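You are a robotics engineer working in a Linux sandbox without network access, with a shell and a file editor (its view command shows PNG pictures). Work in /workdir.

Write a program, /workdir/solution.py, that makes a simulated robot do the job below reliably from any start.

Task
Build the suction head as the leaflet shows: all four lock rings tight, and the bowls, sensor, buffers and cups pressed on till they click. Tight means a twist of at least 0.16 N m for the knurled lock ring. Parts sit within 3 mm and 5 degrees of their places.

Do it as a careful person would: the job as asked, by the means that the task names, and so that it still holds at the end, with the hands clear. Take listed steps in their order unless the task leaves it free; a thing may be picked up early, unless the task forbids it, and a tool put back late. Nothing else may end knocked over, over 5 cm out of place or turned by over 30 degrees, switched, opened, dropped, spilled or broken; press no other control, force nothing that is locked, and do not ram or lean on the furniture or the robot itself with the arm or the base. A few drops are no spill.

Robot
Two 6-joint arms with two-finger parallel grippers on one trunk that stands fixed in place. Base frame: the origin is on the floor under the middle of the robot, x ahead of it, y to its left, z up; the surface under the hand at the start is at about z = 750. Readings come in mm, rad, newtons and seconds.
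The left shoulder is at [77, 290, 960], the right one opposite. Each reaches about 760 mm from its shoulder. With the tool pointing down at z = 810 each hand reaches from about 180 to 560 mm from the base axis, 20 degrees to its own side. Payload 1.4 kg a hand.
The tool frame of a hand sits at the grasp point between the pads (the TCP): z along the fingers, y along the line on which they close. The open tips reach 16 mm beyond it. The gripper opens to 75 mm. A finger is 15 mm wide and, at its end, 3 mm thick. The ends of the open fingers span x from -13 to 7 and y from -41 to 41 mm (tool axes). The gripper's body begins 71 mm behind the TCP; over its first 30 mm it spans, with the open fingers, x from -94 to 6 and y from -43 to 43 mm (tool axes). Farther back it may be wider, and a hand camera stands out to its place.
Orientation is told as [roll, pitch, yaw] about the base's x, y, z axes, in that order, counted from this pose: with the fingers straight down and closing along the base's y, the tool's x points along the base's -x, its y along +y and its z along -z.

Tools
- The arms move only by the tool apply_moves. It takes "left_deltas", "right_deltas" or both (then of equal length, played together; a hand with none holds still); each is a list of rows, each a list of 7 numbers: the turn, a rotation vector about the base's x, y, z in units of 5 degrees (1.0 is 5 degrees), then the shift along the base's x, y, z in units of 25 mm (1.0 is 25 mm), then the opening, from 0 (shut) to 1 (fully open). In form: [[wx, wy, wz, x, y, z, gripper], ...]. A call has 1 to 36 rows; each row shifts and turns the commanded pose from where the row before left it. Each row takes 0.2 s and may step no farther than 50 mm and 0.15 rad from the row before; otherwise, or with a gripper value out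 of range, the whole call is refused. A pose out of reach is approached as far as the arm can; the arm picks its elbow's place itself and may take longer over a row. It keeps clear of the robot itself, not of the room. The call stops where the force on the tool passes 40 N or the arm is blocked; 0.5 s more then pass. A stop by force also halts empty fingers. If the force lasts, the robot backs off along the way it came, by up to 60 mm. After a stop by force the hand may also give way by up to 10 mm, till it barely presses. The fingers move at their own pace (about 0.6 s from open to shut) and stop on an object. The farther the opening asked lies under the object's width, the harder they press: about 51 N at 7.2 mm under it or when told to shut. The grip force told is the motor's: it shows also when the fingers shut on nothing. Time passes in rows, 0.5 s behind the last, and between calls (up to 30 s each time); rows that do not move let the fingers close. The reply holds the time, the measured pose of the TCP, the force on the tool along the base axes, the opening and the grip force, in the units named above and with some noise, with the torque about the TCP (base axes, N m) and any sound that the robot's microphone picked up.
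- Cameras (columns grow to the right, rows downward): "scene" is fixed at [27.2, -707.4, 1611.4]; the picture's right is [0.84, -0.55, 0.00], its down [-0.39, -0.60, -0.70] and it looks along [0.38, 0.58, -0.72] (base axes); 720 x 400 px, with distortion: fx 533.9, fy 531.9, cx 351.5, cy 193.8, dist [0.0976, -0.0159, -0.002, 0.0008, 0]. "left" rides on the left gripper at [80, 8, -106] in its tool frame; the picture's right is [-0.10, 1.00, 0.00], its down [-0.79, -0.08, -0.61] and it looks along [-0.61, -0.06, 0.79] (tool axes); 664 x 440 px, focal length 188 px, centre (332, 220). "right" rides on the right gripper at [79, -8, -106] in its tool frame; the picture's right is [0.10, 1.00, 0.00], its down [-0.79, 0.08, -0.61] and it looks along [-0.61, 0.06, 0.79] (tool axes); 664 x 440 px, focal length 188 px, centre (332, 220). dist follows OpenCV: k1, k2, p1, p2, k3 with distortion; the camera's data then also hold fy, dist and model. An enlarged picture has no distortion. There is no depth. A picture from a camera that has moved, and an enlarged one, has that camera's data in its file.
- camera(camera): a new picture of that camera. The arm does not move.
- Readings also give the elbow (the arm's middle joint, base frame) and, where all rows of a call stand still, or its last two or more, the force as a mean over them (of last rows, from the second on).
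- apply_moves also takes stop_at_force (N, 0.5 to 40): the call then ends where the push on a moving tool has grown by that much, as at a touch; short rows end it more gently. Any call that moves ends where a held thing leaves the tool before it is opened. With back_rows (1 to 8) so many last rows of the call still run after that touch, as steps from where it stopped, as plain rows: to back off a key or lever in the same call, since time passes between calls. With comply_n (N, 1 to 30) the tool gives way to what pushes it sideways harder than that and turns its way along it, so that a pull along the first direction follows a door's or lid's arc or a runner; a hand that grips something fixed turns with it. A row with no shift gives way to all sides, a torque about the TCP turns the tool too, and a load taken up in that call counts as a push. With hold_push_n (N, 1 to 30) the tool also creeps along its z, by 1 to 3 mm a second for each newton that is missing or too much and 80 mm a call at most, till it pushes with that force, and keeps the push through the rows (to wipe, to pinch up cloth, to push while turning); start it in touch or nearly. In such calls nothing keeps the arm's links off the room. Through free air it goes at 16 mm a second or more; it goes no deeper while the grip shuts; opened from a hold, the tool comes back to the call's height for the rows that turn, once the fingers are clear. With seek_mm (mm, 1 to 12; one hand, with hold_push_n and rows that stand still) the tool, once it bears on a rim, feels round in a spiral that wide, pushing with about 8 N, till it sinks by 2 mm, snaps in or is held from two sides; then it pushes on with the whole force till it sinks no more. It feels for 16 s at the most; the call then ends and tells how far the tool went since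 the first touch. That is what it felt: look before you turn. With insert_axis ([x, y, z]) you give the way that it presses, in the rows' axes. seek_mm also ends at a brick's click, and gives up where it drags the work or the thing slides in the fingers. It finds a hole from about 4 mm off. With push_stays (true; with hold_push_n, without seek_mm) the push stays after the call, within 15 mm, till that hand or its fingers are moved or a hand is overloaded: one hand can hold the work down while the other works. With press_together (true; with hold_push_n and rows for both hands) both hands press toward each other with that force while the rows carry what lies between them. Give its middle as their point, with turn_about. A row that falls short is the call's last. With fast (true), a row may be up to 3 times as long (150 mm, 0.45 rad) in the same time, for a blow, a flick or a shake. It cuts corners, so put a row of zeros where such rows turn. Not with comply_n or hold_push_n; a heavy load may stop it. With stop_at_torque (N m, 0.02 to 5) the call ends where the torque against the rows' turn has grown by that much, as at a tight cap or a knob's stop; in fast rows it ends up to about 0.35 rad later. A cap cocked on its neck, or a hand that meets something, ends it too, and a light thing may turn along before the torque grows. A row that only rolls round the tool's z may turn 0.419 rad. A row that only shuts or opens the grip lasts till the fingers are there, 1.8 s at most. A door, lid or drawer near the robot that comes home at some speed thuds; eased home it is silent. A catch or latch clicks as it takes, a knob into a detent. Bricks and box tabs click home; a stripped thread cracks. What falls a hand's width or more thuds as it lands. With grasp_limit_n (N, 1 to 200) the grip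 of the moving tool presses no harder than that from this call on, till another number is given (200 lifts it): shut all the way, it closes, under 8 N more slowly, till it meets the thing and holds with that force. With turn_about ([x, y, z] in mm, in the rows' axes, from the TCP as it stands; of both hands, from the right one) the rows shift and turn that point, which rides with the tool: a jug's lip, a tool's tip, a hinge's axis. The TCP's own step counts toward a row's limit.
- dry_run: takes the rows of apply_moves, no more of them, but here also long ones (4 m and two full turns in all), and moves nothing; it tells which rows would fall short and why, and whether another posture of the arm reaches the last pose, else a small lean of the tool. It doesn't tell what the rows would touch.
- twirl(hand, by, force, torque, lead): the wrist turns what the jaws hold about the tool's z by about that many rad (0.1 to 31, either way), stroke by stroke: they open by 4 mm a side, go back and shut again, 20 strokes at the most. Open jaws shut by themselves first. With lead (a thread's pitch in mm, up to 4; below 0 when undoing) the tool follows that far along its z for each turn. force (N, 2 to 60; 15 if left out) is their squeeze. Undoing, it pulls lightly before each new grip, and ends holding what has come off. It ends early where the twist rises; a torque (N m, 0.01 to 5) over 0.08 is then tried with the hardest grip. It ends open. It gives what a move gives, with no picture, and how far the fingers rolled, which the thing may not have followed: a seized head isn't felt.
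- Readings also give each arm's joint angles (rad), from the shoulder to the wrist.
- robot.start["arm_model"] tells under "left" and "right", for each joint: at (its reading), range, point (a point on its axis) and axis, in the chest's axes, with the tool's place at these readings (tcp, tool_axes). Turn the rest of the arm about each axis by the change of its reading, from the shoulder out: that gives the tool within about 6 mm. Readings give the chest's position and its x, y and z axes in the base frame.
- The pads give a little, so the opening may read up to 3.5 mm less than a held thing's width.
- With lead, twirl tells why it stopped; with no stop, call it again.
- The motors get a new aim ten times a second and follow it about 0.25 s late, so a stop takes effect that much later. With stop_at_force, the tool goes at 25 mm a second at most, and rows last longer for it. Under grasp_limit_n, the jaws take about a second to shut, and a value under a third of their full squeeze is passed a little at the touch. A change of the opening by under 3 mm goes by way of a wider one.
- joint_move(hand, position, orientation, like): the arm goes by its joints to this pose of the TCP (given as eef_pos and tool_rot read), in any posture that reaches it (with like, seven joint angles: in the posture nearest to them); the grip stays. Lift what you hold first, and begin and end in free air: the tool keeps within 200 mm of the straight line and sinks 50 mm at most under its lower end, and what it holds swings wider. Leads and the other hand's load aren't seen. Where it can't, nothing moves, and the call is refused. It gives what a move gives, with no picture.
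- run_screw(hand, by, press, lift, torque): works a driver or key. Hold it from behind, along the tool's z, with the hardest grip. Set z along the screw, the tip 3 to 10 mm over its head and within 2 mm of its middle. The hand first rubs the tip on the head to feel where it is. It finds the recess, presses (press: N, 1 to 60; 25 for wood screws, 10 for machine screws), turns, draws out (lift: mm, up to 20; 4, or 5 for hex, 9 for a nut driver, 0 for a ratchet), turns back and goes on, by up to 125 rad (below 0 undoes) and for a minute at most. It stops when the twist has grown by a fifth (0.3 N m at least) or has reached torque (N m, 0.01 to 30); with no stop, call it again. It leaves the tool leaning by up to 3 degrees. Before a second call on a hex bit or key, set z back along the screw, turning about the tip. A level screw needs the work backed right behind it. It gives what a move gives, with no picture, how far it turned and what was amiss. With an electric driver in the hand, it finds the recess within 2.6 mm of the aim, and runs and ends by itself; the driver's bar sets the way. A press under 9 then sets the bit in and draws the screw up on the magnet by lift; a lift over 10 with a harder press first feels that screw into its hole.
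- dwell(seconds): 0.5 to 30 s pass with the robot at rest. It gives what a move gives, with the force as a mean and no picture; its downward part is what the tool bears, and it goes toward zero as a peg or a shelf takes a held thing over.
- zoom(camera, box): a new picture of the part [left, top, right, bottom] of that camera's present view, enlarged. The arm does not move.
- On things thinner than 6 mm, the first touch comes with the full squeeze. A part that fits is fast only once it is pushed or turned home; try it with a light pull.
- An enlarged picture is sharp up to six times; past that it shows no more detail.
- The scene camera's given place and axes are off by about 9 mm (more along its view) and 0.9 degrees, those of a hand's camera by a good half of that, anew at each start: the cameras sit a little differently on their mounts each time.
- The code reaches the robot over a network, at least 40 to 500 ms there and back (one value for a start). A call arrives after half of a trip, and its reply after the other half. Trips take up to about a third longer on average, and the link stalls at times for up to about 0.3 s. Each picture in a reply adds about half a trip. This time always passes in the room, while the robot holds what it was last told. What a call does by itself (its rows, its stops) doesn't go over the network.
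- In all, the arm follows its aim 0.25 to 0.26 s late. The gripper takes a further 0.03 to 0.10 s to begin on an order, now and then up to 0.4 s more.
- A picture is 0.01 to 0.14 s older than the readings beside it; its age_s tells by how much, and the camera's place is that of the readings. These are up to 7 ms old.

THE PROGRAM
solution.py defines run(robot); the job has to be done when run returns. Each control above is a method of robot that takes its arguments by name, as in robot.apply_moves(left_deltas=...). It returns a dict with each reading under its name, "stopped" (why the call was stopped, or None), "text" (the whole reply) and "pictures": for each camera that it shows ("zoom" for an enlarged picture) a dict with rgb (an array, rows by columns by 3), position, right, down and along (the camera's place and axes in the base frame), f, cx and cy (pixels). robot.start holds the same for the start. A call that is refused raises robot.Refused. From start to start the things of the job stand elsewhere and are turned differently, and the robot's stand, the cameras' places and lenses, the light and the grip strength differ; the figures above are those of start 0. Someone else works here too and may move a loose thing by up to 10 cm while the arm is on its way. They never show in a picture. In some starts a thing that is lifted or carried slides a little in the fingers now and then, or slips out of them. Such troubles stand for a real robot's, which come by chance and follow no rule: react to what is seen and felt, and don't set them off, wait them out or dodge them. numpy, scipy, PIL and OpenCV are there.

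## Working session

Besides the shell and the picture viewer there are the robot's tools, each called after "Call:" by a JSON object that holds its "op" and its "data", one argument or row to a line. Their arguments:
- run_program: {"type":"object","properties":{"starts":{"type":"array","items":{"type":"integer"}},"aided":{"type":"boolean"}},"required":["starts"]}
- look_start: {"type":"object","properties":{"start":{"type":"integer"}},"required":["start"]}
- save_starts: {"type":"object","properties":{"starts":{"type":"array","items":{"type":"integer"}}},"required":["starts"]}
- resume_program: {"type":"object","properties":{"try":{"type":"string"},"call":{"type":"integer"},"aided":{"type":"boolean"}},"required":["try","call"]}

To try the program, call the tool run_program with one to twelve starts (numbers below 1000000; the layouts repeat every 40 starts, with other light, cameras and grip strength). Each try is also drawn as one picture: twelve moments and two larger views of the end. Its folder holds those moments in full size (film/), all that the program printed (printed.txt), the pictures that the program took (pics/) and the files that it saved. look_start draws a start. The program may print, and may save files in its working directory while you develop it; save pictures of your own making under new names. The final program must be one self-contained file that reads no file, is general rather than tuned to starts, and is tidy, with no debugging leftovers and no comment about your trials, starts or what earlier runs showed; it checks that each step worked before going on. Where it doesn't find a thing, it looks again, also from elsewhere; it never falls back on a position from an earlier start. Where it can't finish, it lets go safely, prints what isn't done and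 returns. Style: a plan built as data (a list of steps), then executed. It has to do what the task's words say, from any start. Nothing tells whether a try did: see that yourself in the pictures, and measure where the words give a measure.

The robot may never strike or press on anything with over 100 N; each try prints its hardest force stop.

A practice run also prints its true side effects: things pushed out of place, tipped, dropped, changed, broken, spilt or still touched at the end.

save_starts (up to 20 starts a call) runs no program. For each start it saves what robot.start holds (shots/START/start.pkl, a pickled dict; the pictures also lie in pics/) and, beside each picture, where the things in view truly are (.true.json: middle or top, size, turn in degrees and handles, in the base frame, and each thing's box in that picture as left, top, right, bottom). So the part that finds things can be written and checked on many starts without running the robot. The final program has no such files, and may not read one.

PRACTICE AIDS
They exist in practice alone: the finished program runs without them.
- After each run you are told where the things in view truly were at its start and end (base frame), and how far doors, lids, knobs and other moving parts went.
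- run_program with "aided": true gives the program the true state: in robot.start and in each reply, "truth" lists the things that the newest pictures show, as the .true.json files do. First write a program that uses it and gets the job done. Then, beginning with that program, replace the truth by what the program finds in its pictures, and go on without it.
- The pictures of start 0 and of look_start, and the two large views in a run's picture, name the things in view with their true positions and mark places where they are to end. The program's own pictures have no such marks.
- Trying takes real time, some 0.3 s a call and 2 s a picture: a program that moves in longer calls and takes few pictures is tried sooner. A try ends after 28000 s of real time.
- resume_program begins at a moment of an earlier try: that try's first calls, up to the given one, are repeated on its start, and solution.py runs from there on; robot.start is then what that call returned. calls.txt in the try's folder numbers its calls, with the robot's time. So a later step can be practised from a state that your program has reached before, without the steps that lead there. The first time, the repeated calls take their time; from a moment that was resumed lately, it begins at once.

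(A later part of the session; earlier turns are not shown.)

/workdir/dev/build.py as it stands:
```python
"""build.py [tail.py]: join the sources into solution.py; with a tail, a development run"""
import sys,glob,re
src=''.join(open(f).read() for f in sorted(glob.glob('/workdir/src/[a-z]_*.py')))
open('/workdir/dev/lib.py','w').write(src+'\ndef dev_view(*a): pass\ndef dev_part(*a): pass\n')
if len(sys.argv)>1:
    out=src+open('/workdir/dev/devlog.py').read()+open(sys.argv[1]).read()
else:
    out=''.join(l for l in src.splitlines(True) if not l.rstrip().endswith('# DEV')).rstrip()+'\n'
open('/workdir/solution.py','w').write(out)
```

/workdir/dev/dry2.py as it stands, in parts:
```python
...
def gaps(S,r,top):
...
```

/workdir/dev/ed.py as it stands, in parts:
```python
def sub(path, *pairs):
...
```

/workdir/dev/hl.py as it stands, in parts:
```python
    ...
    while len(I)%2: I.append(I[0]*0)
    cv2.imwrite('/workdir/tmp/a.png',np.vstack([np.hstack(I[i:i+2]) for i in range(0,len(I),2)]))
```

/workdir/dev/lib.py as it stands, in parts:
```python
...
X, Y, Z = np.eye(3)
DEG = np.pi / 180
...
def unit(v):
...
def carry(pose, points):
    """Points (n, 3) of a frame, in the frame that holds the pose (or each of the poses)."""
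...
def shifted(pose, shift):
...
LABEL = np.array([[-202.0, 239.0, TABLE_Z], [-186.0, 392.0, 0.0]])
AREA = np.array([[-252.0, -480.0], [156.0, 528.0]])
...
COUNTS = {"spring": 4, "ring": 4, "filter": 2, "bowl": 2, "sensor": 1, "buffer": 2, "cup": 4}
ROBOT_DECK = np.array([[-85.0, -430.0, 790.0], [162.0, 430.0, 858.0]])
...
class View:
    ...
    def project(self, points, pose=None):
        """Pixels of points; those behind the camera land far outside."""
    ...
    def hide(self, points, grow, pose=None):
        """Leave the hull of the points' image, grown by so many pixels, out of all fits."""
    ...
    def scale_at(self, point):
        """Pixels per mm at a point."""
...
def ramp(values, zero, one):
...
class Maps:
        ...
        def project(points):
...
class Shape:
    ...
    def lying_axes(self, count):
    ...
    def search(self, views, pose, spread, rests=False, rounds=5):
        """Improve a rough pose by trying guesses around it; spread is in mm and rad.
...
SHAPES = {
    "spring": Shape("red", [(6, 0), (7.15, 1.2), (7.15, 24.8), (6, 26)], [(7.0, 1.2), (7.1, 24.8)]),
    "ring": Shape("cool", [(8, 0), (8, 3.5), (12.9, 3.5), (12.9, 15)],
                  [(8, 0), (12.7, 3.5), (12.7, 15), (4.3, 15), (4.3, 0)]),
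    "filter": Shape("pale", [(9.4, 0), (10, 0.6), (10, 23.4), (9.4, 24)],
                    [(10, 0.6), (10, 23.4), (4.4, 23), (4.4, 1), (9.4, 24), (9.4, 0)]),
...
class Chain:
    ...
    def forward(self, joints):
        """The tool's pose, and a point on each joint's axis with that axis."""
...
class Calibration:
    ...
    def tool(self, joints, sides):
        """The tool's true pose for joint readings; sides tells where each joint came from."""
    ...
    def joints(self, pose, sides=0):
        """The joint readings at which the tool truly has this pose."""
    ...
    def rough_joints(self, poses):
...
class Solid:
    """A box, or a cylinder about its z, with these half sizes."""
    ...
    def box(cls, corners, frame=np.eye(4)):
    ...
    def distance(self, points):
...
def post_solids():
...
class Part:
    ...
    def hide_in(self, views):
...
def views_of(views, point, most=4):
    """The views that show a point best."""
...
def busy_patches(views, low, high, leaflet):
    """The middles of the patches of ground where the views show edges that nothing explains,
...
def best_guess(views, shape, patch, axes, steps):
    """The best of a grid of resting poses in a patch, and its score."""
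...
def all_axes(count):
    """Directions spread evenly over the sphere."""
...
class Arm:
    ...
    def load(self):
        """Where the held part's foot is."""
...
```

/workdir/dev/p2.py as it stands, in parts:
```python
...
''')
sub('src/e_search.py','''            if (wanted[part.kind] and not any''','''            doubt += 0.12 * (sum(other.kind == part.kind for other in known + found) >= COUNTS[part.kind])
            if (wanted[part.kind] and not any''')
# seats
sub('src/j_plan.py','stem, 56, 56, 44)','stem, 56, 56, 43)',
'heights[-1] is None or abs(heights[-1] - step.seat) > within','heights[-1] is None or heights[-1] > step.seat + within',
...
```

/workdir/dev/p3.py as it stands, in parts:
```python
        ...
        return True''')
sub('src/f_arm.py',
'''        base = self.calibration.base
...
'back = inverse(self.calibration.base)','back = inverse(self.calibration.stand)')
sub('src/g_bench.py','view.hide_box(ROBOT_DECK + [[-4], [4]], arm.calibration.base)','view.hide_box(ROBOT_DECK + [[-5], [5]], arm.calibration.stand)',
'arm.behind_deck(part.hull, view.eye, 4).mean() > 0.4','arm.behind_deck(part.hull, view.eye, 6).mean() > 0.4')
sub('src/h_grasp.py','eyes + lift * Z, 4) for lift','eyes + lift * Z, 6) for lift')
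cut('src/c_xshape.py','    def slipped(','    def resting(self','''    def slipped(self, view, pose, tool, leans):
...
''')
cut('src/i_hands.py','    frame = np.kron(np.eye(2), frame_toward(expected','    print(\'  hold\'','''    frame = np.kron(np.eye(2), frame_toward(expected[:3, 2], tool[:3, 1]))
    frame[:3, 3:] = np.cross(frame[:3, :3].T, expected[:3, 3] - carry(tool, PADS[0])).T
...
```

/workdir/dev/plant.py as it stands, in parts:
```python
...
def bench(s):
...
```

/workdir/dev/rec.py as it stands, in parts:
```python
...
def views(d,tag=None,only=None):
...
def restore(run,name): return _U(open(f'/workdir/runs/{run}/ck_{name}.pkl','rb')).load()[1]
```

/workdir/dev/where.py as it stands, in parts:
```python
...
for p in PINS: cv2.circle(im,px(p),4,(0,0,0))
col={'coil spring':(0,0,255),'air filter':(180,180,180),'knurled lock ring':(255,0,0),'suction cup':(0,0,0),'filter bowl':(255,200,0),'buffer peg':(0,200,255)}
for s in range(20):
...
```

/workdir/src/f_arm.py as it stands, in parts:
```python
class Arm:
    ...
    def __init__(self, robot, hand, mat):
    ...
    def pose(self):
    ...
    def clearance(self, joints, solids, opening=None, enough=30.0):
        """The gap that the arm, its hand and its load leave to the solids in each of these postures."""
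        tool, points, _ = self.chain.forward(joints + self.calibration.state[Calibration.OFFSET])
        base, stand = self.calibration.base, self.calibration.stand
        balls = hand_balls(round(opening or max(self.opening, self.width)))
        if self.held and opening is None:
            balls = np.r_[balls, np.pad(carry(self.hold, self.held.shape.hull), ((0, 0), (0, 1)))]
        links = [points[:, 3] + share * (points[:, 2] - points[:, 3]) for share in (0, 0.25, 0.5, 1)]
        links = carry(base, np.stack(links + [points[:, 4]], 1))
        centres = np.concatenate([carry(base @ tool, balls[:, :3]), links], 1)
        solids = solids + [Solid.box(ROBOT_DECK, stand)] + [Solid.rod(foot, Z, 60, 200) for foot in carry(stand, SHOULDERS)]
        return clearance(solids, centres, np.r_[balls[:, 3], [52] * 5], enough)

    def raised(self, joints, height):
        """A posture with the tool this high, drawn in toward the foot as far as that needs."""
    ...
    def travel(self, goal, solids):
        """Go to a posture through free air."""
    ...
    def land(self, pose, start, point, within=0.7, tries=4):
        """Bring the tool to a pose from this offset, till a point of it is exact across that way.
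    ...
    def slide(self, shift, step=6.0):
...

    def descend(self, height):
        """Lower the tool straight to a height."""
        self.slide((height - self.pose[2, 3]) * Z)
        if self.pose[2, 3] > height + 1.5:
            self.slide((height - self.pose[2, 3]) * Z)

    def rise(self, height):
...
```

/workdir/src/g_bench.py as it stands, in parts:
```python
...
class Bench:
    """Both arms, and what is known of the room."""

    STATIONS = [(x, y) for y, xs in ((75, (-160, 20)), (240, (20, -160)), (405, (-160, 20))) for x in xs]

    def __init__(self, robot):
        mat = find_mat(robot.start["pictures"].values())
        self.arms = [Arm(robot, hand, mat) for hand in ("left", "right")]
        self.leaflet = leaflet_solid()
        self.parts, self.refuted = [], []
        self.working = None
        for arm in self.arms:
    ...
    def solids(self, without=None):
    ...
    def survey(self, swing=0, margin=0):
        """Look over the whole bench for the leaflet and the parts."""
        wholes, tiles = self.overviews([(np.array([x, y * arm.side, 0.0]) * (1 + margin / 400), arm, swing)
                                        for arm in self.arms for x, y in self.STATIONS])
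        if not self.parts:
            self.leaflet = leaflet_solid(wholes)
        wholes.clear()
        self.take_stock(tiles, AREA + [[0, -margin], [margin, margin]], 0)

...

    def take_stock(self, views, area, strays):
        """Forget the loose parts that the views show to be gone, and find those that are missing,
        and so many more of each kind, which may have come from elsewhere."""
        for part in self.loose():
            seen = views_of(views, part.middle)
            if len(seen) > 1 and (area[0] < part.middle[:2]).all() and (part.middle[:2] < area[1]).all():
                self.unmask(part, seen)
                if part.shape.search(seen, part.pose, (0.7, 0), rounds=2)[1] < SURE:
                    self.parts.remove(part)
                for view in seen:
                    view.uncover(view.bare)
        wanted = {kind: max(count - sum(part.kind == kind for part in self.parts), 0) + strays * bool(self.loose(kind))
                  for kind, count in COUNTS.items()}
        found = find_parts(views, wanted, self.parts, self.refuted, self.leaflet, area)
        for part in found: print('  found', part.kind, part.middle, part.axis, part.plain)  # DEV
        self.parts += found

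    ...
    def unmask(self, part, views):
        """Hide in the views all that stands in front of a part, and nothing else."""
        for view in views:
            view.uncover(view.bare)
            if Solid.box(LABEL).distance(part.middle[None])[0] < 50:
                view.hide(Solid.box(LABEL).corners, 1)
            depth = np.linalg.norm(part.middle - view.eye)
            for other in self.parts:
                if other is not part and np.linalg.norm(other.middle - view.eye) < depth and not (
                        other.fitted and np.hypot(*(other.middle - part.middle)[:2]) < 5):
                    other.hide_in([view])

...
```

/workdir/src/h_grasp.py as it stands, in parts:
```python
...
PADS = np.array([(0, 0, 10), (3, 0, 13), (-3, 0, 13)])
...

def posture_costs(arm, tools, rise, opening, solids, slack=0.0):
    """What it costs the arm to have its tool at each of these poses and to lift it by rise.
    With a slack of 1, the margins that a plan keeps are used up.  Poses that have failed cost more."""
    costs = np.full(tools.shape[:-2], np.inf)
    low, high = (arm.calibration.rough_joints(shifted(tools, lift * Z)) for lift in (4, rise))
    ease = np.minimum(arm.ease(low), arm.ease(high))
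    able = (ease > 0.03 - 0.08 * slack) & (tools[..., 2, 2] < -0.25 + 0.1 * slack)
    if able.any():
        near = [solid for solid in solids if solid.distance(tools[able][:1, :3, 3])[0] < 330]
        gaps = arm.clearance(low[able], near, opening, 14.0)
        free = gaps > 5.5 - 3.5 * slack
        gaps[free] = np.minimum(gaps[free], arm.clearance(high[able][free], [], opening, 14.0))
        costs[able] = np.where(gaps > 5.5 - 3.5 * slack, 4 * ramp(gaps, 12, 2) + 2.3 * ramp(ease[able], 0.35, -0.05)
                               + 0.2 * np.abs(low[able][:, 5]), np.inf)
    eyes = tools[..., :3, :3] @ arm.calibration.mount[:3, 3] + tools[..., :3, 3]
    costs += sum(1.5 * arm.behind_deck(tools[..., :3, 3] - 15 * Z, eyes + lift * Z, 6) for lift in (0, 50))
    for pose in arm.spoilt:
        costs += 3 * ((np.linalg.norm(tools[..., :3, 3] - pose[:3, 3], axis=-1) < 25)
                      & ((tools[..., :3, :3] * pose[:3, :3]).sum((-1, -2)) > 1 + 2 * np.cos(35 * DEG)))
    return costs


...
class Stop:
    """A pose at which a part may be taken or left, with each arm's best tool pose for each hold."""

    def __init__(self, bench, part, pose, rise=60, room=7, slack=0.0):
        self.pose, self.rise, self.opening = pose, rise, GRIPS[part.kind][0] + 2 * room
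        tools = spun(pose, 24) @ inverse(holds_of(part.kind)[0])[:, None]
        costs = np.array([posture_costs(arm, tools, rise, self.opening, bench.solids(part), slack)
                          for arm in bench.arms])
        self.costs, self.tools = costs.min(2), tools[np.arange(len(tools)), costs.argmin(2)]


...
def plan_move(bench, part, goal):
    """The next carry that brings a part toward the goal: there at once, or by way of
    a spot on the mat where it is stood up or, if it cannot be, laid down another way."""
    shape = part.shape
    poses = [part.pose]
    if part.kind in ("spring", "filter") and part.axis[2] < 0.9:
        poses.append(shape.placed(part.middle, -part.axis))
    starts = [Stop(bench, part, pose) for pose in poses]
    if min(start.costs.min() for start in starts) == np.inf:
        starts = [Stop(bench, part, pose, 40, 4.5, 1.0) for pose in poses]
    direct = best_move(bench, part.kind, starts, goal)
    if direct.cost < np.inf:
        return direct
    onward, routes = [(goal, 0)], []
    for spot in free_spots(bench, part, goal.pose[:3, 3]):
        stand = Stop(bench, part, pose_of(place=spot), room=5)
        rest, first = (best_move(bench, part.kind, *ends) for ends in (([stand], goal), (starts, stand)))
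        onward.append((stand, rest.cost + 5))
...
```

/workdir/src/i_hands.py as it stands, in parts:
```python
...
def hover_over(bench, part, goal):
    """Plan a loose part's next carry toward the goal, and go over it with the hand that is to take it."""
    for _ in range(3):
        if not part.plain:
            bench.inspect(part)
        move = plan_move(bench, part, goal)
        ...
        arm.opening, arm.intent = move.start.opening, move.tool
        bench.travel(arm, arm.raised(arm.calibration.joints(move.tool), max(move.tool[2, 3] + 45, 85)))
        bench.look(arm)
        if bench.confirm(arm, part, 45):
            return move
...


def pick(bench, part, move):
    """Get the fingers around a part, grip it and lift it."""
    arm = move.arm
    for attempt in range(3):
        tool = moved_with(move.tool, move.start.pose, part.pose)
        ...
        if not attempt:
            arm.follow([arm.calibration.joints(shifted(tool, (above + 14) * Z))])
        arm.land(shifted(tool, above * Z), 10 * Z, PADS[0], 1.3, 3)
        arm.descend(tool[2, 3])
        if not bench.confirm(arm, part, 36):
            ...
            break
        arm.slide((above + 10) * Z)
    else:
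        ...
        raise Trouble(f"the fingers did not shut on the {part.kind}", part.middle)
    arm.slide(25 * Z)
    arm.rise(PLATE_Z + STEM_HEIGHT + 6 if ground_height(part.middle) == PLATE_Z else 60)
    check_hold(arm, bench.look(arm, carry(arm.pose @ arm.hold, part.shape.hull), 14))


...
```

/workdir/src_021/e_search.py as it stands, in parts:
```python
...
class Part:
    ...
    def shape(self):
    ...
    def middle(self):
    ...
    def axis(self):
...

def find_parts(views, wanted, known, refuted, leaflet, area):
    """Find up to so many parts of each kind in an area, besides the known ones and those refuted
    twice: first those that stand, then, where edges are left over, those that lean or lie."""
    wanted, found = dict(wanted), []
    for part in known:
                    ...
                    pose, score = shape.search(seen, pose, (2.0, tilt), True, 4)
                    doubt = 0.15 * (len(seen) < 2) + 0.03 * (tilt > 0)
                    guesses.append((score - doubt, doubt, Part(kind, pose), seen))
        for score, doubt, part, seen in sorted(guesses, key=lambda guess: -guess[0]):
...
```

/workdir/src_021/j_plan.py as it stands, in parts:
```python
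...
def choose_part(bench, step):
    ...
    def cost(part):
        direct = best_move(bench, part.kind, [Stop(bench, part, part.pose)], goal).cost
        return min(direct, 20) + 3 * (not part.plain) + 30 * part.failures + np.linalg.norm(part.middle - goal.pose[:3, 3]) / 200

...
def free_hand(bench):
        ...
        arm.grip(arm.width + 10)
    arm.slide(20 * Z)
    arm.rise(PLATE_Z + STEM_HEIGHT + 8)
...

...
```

```bash
cd /workdir/dev; python - <<'E'
import json,glob
for s in range(20):
    T={}
    for f in glob.glob(f'/workdir/shots/{s}/pics/*.true.json'):
        for t in json.load(open(f))['things']: T[tuple(map(int,t['centre']))]=(t['name'].split()[-1],t.get('tilt'))
    L=[(v,k) for k,v in T.items() if k[0]<212 and abs(k[1])<500]
    if L: print(s,*L)
E
grep -n "found\|guess" ../runs/022_start11/dev.txt | grep filter | head -12; grep -n "guess spring" ../runs/022_start13/dev.txt | head
```

```text
5 (('cup', 0), (200, -69, 780)) (('ring', 0), (202, 266, 769)) (('cup', 0), (202, -250, 780))
6 (('filter', 0), (198, 40, 774)) (('cup', 0), (200, -393, 780)) (('peg', 0), (188, -216, 778))
7 (('cup', 0), (209, -381, 780))
9 (('spring', 0), (208, -141, 775)) (('spring', 0), (183, 127, 763)) (('ring', 22), (182, -90, 760)) (('cup', 0), (208, -340, 780))
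15 (('filter', 0), (211, -96, 774)) (('ring', 0), (210, 277, 769)) (('peg', 0), (187, 101, 778))
19 (('ring', 90), (181, 160, 763))
6:  guess filter [108.34 528.67   1.91] [-0.02 -0.9  -0.43] 0.39 1
7:  guess filter [-212.08  -85.28    8.59] [-0.99  0.12 -0.07] 0.38 3
8:  guess filter [116.82 528.39   1.94] [0.03 0.9  0.43] 0.38 1
9:  guess filter [139.94 495.22   2.71] [ 0.82 -0.02  0.57] 0.38 1
10:  guess filter [133.99 484.73   3.22] [-0.42 -0.38  0.82] 0.32 1
16:  found filter [-135.04  380.99   12.  ] [0. 0. 1.] True
31:  guess filter [147.88 450.19  -0.82] [ 0.99 -0.07  0.11] 0.39 1
32:  guess filter [138.83 508.    -1.47] [-0.68  0.74 -0.05] 0.38 1
33:  guess filter [ 87.3  527.32   3.22] [ 0.34  0.46 -0.82] 0.33 1
34:  guess filter [146.52 501.89  -0.96] [ 1.   -0.02  0.09] 0.32 1
37:  guess filter [ 47.1  109.64  40.97] [-0.    1.   -0.09] 0.55 2
38:  guess filter [-45.79 109.82  43.38] [ 0.    0.99 -0.13] 0.54 3
```

```bash
cd /workdir/dev; cat > crop.py <<'E'
"""crop.py run x,y,z last [more triples]: the best views of a mat point"""
from rec import *
import sys
rows=[]
A=sys.argv[1:]
for d,p,last in zip(A[::3],A[1::3],A[2::3]):
    p=np.array(p.split(','),float);V=views_of(views(d,'zoom',only=set(range(int(last)))),p,6);I=[]
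    for v in V:
        u=v.project(p[None])[0];k=4/v.scale_at(p)
        im=cv2.warpAffine(v.rgb,np.array([[k,0,120-k*u[0]],[0,k,120-k*u[1]]]),(240,240),flags=cv2.INTER_CUBIC)[...,::-1].copy()
        cv2.putText(im,'%d %.1f'%(v.n,v.scale_at(p)),(3,14),0,.5,(0,0,255),1);I.append(im)
    rows.append(np.hstack(I+[np.zeros((240,240,3),np.uint8)]*(6-len(I))))
cv2.imwrite('/workdir/tmp/a.png',np.vstack(rows))
E
python crop.py 022_start11 -206,359,-2 120 022_start13 -196,374,13 120 022_start8 -193,55,12 120
```

```text
(no output)
```

View /workdir/tmp/a.png

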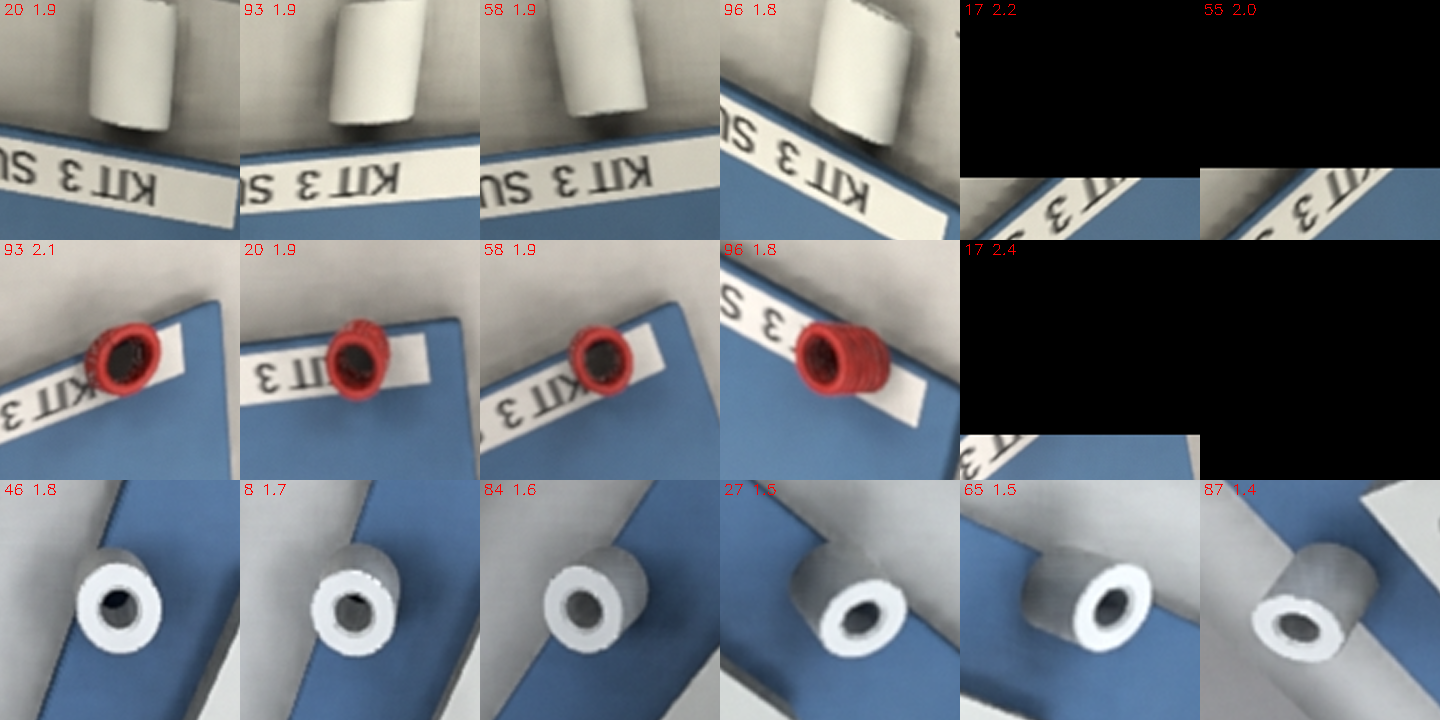

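```bash
cd /workdir/dev; cat > ms.py <<'E'
from rec import *
import sys
d,kind,p=sys.argv[1],sys.argv[2],np.array(sys.argv[3].split(','),float)
b=restore(d,'0')[0];V=views(d,'zoom',only=set(range(5,44)))
known=[q for q in b.parts if q.kind!=kind or q.plain]
for q in known: q.hide_in(V)
for v in V:
    for post in post_solids()+[Solid.box(LABEL)]: v.hide(post.corners,1)
P,B=busy_patches(V,*AREA,b.leaflet)
i=np.argsort(np.linalg.norm(P[:,:2]-p[:2],axis=1))[:4];print(P[i],B[i],i,B[[0,10,23,50,169]])
seen=views_of(V,P[i[0]]);print([v.n for v in seen]);sh=SHAPES[kind]
for axes,steps,t in ((Z[None],10,0),(np.r_[all_axes(100),sh.lying_axes(30)],8,12*DEG)):
  for j in i[:2]:
    seen=views_of(V,P[j]);pose,s=best_guess(seen,sh,P[j],axes,steps);pose2,s2=sh.search(seen,pose,(2.0,t),True,4);print(len(seen),round(s,2),round(s2,2),carry(pose2,sh.middle),pose2[:3,2])
E
python ms.py 022_start11 filter -222,359,0; python ms.py 022_start13 spring -196,374,0; grep -m3 "patches" ../runs/022_start11/dev.txt | cut -c1-600; sed -n 35,42p ../runs/022_start11/dev.txt | cut -c1-120
```

```text
[[-216.  348.   -2.]
 [-216.  372.   -2.]
 [-240.  348.   -2.]
 [-240.  372.   -2.]] [0.19 0.19 0.14 0.15] [ 48  38 123  90] [0.31 0.26 0.22 0.19 0.12]
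[20]
1 0.23 0.39 [-221.77  363.42    0.  ] [0. 0. 1.]
1 0.38 0.39 [-221.6   363.08    0.  ] [0. 0. 1.]
1 0.51 0.73 [-217.37  361.57   -1.33] [-1.    0.01 -0.06]
1 0.68 0.74 [-217.88  361.89   -1.97] [ 1.   -0.03  0.  ]
[[-192.  372.   10.]
 [-216.  372.   -2.]
 [-192.  396.   10.]
 [-192.  348.   10.]] [0.07 0.08 0.1  0.04] [349 294 237 476] [0.45 0.25 0.22 0.18 0.12]
[20, 17]
2 0.09 0.14 [-200.11  378.86   13.  ] [0. 0. 1.]
1 0.03 0.02 [-204.34  365.6    13.  ] [0. 0. 1.]
2 0.2 0.28 [-194.11  373.72   13.65] [-0.12 -0.02  0.99]
1 0.05 0.11 [-200.19  385.6     7.79] [-0.15  0.99  0.06]
  patches 170 
  patches 24 [(-216, -60, 0.37), (-216, -84, 0.37), (-240, -84, 0.34), (-240, -60, 0.34), (120, 492, 0.31), (144, 492, 0.29), (-72, -36, 0.27), (120, 516, 0.27), (-72, 12, 0.27), (-72, -12, 0.27), (120, 60, 0.27), (96, 516, 0.26), (-72, 36, 0.26), (144, 444, 0.25), (72, 516, 0.24), (120, 468, 0.24), (-72, 60, 0.23), (-168, 12, 0.23), (-168, -12, 0.23), (-72, -60, 0.23), (-72, 84, 0.23), (-168, 36, 0.23), (120, 84, 0.22), (-168, -36, 0.22)]
  patches 170 
  patches 170 
  patches 24 [(-72, 0, 0.27), (72, 528, 0.26), (120, 48, 0.26), (120, 504, 0.26), (-72, -24, 0.26), (48, 576, 0.26), (14
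  guess filter [ 47.1  109.64  40.97] [-0.    1.   -0.09] 0.55 2
  guess filter [-45.79 109.82  43.38] [ 0.    0.99 -0.13] 0.54 3
  guess filter [-233.52  -61.79   -1.62] [-1.    0.04 -0.03] 0.51 2
  guess filter [101.79 -82.74   2.04] [-0.9   0.02 -0.44] 0.43 3
  guess filter [ 60.62 583.37   1.1 ] [0.95 0.05 0.32] 0.31 1
  found filter [ 47.1  109.64  40.97] [-0.    1.   -0.09] False
```

```bash
cd /workdir/dev; cat > cov.py <<'E'
from rec import *
import sys,glob,json,re
xs=[-225,-190,-120,-50,20,70,115];ys=list(range(-460,521,70))
M=[]
for d in sorted(glob.glob('/workdir/runs/022_start*')):
    d=d.split('/')[-1];V=views(d,'zoom',only=set(range(5,44)))
    M.append([[len(views_of(V,np.array([x,y,5.]))) for y in ys] for x in xs])
    s=int(d.split('start')[1]);b=restore(d,'end')[0];T={}
    for f in glob.glob(f'/workdir/shots/{s}/pics/*.true.json'):
        for t in json.load(open(f))['things']: T[tuple(t['centre'])]=t['name']
    P=carry(b.arms[0].calibration.stand,list(T));N=list(T.values());out=[]
    for l in open(f'/workdir/runs/{d}/dev.txt'):
        if 'STEP' in l: break
        m=re.match(r'  guess (\w+) \[(.*?)\] \[(.*?)\] ([\d.]+) (\d)',l)
        if m and float(m[4])>.4:
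            p=np.array(m[2].split(),float);ok=any(np.linalg.norm(p-q)<14 and m[1] in n.replace('filter bowl','bowl') for q,n in zip(P,N))
            out.append('%s%s%s/%s(%d,%d)'%('+' if ok else '-',m[1],m[4],m[5],*p[:2]))
    print(d,*out[:12])
print(ys);print(np.min(M,0));print(np.mean(M,0).round(1))
E
python cov.py
```

```text
022_start10
022_start11 +cup0.63/3(-217,-68) -filter0.55/2(47,109) -filter0.54/3(-45,109) -filter0.51/2(-233,-61) -filter0.43/3(101,-82)
022_start12 +ring0.6/2(-211,314) -ring0.56/2(144,443) -ring0.48/4(92,-269)
022_start13 +filter0.71/2(-223,204) -buffer0.67/3(-204,-39) -buffer0.67/3(-204,-39)
022_start17 +spring0.83/3(-215,81) +spring0.79/3(-216,81)
022_start19 +cup0.72/3(109,-261) +cup0.71/3(109,-261) +cup0.71/3(109,-261) +cup0.7/3(108,-261)
022_start2 +cup0.74/2(-219,-225)
022_start4
022_start7 -sensor0.57/2(-88,-244) -sensor0.57/2(-105,-232)
022_start8
022_start9
[-460, -390, -320, -250, -180, -110, -40, 30, 100, 170, 240, 310, 380, 450, 520]
[[1 1 2 0 0 0 1 2 3 2 1 2 1 1 0]
 [1 2 2 1 0 1 2 2 3 3 2 2 1 1 0]
 [1 2 2 2 2 2 3 4 4 3 1 2 2 1 1]
 [2 3 4 3 3 3 4 4 2 4 3 3 2 2 1]
 [2 2 3 3 3 3 3 2 3 3 2 3 2 1 1]
 [1 2 2 1 3 2 2 2 3 3 1 3 2 1 1]
 [1 1 2 1 1 2 2 2 2 1 1 2 1 1 0]]
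[[1.  1.8 2.  1.  1.5 2.5 2.5 3.1 3.4 2.2 1.9 2.  1.1 1.  0.8]
 [1.3 2.  2.  1.5 2.3 2.7 3.5 3.4 3.5 3.2 2.5 2.  1.7 1.  0.9]
 [2.3 2.5 2.5 3.1 2.5 3.2 3.8 4.  4.  3.8 2.8 2.7 2.3 1.4 1.2]
 [2.7 3.6 4.  3.9 3.7 3.9 4.  4.  3.8 4.  3.5 3.7 3.  2.  1.5]
 [2.7 3.5 3.4 3.8 3.9 3.5 3.6 3.  3.7 3.9 2.8 3.1 3.2 2.1 1.3]
 [1.9 2.6 3.  2.8 3.4 3.2 3.3 3.1 3.6 3.5 2.5 3.  2.5 1.4 1.2]
 [1.7 2.  2.6 2.2 3.3 2.9 3.2 3.2 3.1 2.5 2.  2.8 2.3 1.2 1. ]]
```

```bash
cd /workdir/dev; cat > p4.py <<'E'
from ed import *
sub('src/f_arm.py',
'''        """The gap that the arm, its hand and its load leave to the solids in each of these postures."""
''','''        """The gap that the arm, its hand and its load leave to the solids in each of these postures.
        The robot also keeps the hand off its deck as it reads the hand's place."""
''',
'''        if self.held and opening is None:
''','''        hand = balls[balls[:, 0] < 9]
        own = clearance([Solid.box(ROBOT_DECK + [[-4], [4]])], carry(self.chain.forward(joints)[0], hand[:, :3]), hand[:, 3], enough)
        if self.held and opening is None:
''',
'''        return clearance(solids, centres, np.r_[balls[:, 3], [52] * 5], enough)
''','''        return np.minimum(own, clearance(solids, centres, np.r_[balls[:, 3], [52] * 5], enough))

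    def way_up(self, tools):
        """The way out of tool poses for each mm of height: straight up, but close
        to the deck also away from it, as far as that lies between the fingers."""
        stand = self.calibration.stand
        local = (tools[..., :3, 3] - stand[:3, 3]) @ stand[:3, :3]
        near = ramp(local[..., :1] - ROBOT_DECK[1, 0], 55, 30) * (np.abs(local[..., 1:2]) < ROBOT_DECK[1, 1] + 30)
        closing = unit(tools[..., :3, 1] * [1, 1, 0])
        return Z + 0.5 * near * (stand[:3, 0] - closing * (closing @ stand[:3, :1]))
''',
'''    def descend(self, height):
        """Lower the tool straight to a height."""
        self.slide((height - self.pose[2, 3]) * Z)
        if self.pose[2, 3] > height + 1.5:
            self.slide((height - self.pose[2, 3]) * Z)
''','''    def descend(self, height, way=Z):
        """Lower the tool straight to a height."""
        self.slide((height - self.pose[2, 3]) * way)
        if self.pose[2, 3] > height + 1.5:
            self.slide((height - self.pose[2, 3]) * way)
''')
sub('src/h_grasp.py',
'''def posture_costs(arm, tools, rise, opening, solids, slack=0.0):''','''def posture_costs(arm, tools, rise, opening, solids, slack=0.0, picking=False):''',
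'''    low, high = (arm.calibration.rough_joints(shifted(tools, lift * Z)) for lift in (4, rise))
''','''    way = arm.way_up(tools) if picking else Z
    low, high = (arm.calibration.rough_joints(shifted(tools, lift * way)) for lift in (4, rise))
''',
'''        gaps[free] = np.minimum(gaps[free], arm.clearance(high[able][free], [], opening, 14.0))
''','''        for joints in (high, (2 * low + high) / 3):
            gaps[free] = np.minimum(gaps[free], arm.clearance(joints[able][free], [], opening, 14.0))
''',
'eyes + lift * Z, 6)','eyes + lift * way, 6)',
'''    def __init__(self, bench, part, pose, rise=60, room=7, slack=0.0):''','''    def __init__(self, bench, part, pose, rise=60, room=7, slack=0.0, picking=False):''',
'bench.solids(part), slack)\n','bench.solids(part), slack, picking)\n',
'starts = [Stop(bench, part, pose) for pose in poses]','starts = [Stop(bench, part, pose, picking=True) for pose in poses]',
'Stop(bench, part, pose, 40, 4.5, 1.0)','Stop(bench, part, pose, 40, 4.5, 1.0, True)')
sub('src/i_hands.py',
'''        bench.travel(arm, arm.raised(arm.calibration.joints(move.tool), max(move.tool[2, 3] + 45, 85)))
''','''        over = shifted(move.tool, 40 * arm.way_up(move.tool))
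        bench.travel(arm, arm.raised(arm.calibration.joints(over), max(over[2, 3] + 5, 85)))
''',
'''    arm = move.arm
    for attempt in range(3):''','''    arm, way = move.arm, move.arm.way_up(move.tool)
    for attempt in range(3):''',
'shifted(tool, (above + 14) * Z))])','shifted(tool, (above + 14) * way))])',
'arm.land(shifted(tool, above * Z), 10 * Z, PADS[0], 1.3, 3)\n        arm.descend(tool[2, 3])','arm.land(shifted(tool, above * way), 10 * way, PADS[0], 1.3, 3)\n        arm.descend(tool[2, 3], way)',
'arm.slide((above + 10) * Z)','arm.slide((above + 10) * way)',
'''    arm.slide(25 * Z)
''','''    arm.slide(8 * Z)
    arm.slide(30 * way)
''')
sub('src/i_hands.py','''    arm.slide(8 * Z)
    arm.slide(30 * way)
''','''    arm.slide(35 * way)
''')
sub('src/j_plan.py','[Stop(bench, part, part.pose)]','[Stop(bench, part, part.pose, picking=True)]','arm.slide(20 * Z)','arm.slide(30 * arm.way_up(arm.pose))')
sub('src/g_bench.py',
'STATIONS = [(x, y) for y, xs in ((75, (-160, 20)), (240, (20, -160)), (405, (-160, 20))) for x in xs]',
'STATIONS = [(-185, 65), (20, 65), (20, 195), (-185, 195), (-185, 325), (20, 325), (20, 445), (-185, 445)]',
'''        self.take_stock(tiles, AREA + [[0, -margin], [margin, margin]], 0)''','''        self.take_stock(tiles, AREA + [[0, -margin], [margin, margin]], 0, margin > 100)''',
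'''    def take_stock(self, views, area, strays):''','''    def take_stock(self, views, area, strays, eager=False):''',
'self.refuted, self.leaflet, area)','self.refuted, self.leaflet, area, eager)',
'''            if Solid.box(LABEL).distance(part.middle[None])[0] < 50:
''','''            if Solid.box(LABEL).distance(part.middle[None])[0] < 50 and part.axis[2] < 0.98:
''')
sub('src/e_search.py',
'''def find_parts(views, wanted, known, refuted, leaflet, area):''','''def find_parts(views, wanted, known, refuted, leaflet, area, eager):''',
'''first those that stand, then, where edges are left over, those that lean or lie."""''','''first those that stand, then, where edges are left over, those that lean or lie.
    Grey parts that lie are easily mistaken, so only an eager search takes faint ones."""''',
'''    for view in views:
        for post in post_solids() + [Solid.box(LABEL)]:
            view.hide(post.corners, 1)
    for steps, most, tilt in ((10, 170, 0), (8, 24, 12 * DEG)):
        kinds = [kind for kind in wanted if wanted[kind]]
''','''    for steps, tilt, hidden in ((10, 0, post_solids()), (8, 12 * DEG, [Solid.box(LABEL)])):
        for view in views:
            for solid in hidden:
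                view.hide(solid.corners, 1)
        kinds = [kind for kind in wanted if wanted[kind]]
        most = 200 // max(len(kinds), 2) if tilt else 200
''',
'''                    doubt = 0.15 * (len(seen) < 2) + 0.03 * (tilt > 0)
''','''                    grey = shape.colour in ("pale", "cool") and not eager
                    doubt = max(0.15 * (len(seen) < 2), (0.03 + 0.1 * grey) * (tilt > 0))
''')
E
python p4.py && python build.py lie.py && cat > sv.py <<'E'
"""sv.py runs: replay the first survey's search"""
from rec import *
import sys,glob,json,io,contextlib,time
for d in sys.argv[1].split(','):
    import os
    b=restore(d,'end' if os.path.exists(f'/workdir/runs/{d}/ck_end.pkl') else '0')[0];V=views(d,'zoom',only=set(range(5,int(sys.argv[2]) if len(sys.argv)>2 else 44)));T={};t0=time.time()
    for f in glob.glob(f'/workdir/shots/{d.split("start")[1]}/pics/*.true.json'):
        for t in json.load(open(f))['things']: T[tuple(t['centre'])]=t['name'].replace('filter bowl','bowl')
    with contextlib.redirect_stdout(io.StringIO()): F=find_parts(V,COUNTS,[],[],b.leaflet,AREA,False)
    P=carry(b.arms[0].calibration.stand,list(T));N=list(T.values())
    ok=lambda f,q,n: np.linalg.norm(f.middle-q)<16 and f.kind in n
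    print(d,len(F),'%.0fs'%(time.time()-t0),'missed',[(n.split()[-1],q.astype(int).tolist()) for q,n in zip(P,N) if not any(ok(f,q,n) for f in F)],'unlisted',[(f.kind,f.middle.astype(int).tolist()) for f in F if not any(ok(f,q,n) for q,n in zip(P,N)) and (not f.plain or f.kind in('ring','spring','filter'))])
E
(python sv.py 022_start11,022_start13,022_start8,022_start2,022_start4 > /tmp/a.txt &  python sv.py 022_start7,022_start9,022_start10,022_start12,022_start17,022_start19; wait; cat /tmp/a.txt)
```

```text
022_start7 19 26s missed [] unlisted [('sensor', [-102, -230, 9]), ('cup', [-202, -305, 20])]
022_start9 19 6s missed [] unlisted [('sensor', [-186, -105, 30]), ('bowl', [113, -255, 6])]
022_start10 18 15s missed [('cup', [-193, -224, 18])] unlisted [('bowl', [121, -293, 6])]
022_start12 19 6s missed [] unlisted [('buffer', [-194, 189, 28]), ('sensor', [-137, 91, 30])]
022_start17 19 15s missed [] unlisted [('sensor', [-220, 306, 18])]
022_start19 19 16s missed [] unlisted [('buffer', [-214, 271, 16])]
022_start11 19 24s missed [] unlisted []
022_start13 19 23s missed [] unlisted [('buffer', [-204, -39, 7])]
022_start8 19 6s missed [] unlisted [('sensor', [-134, -244, 30])]
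022_start2 19 15s missed [] unlisted [('buffer', [-206, -14, 16])]
022_start4 19 7s missed [] unlisted [('buffer', [-214, -165, 16])]
```

```bash
cd /workdir/dev; sed -i 's/^SKIP = .*/SKIP = ()/; s/^LIMIT = .*/LIMIT = 12/' full.py && python build.py full.py && python -c "import lib"
```

```text
(no output)
```

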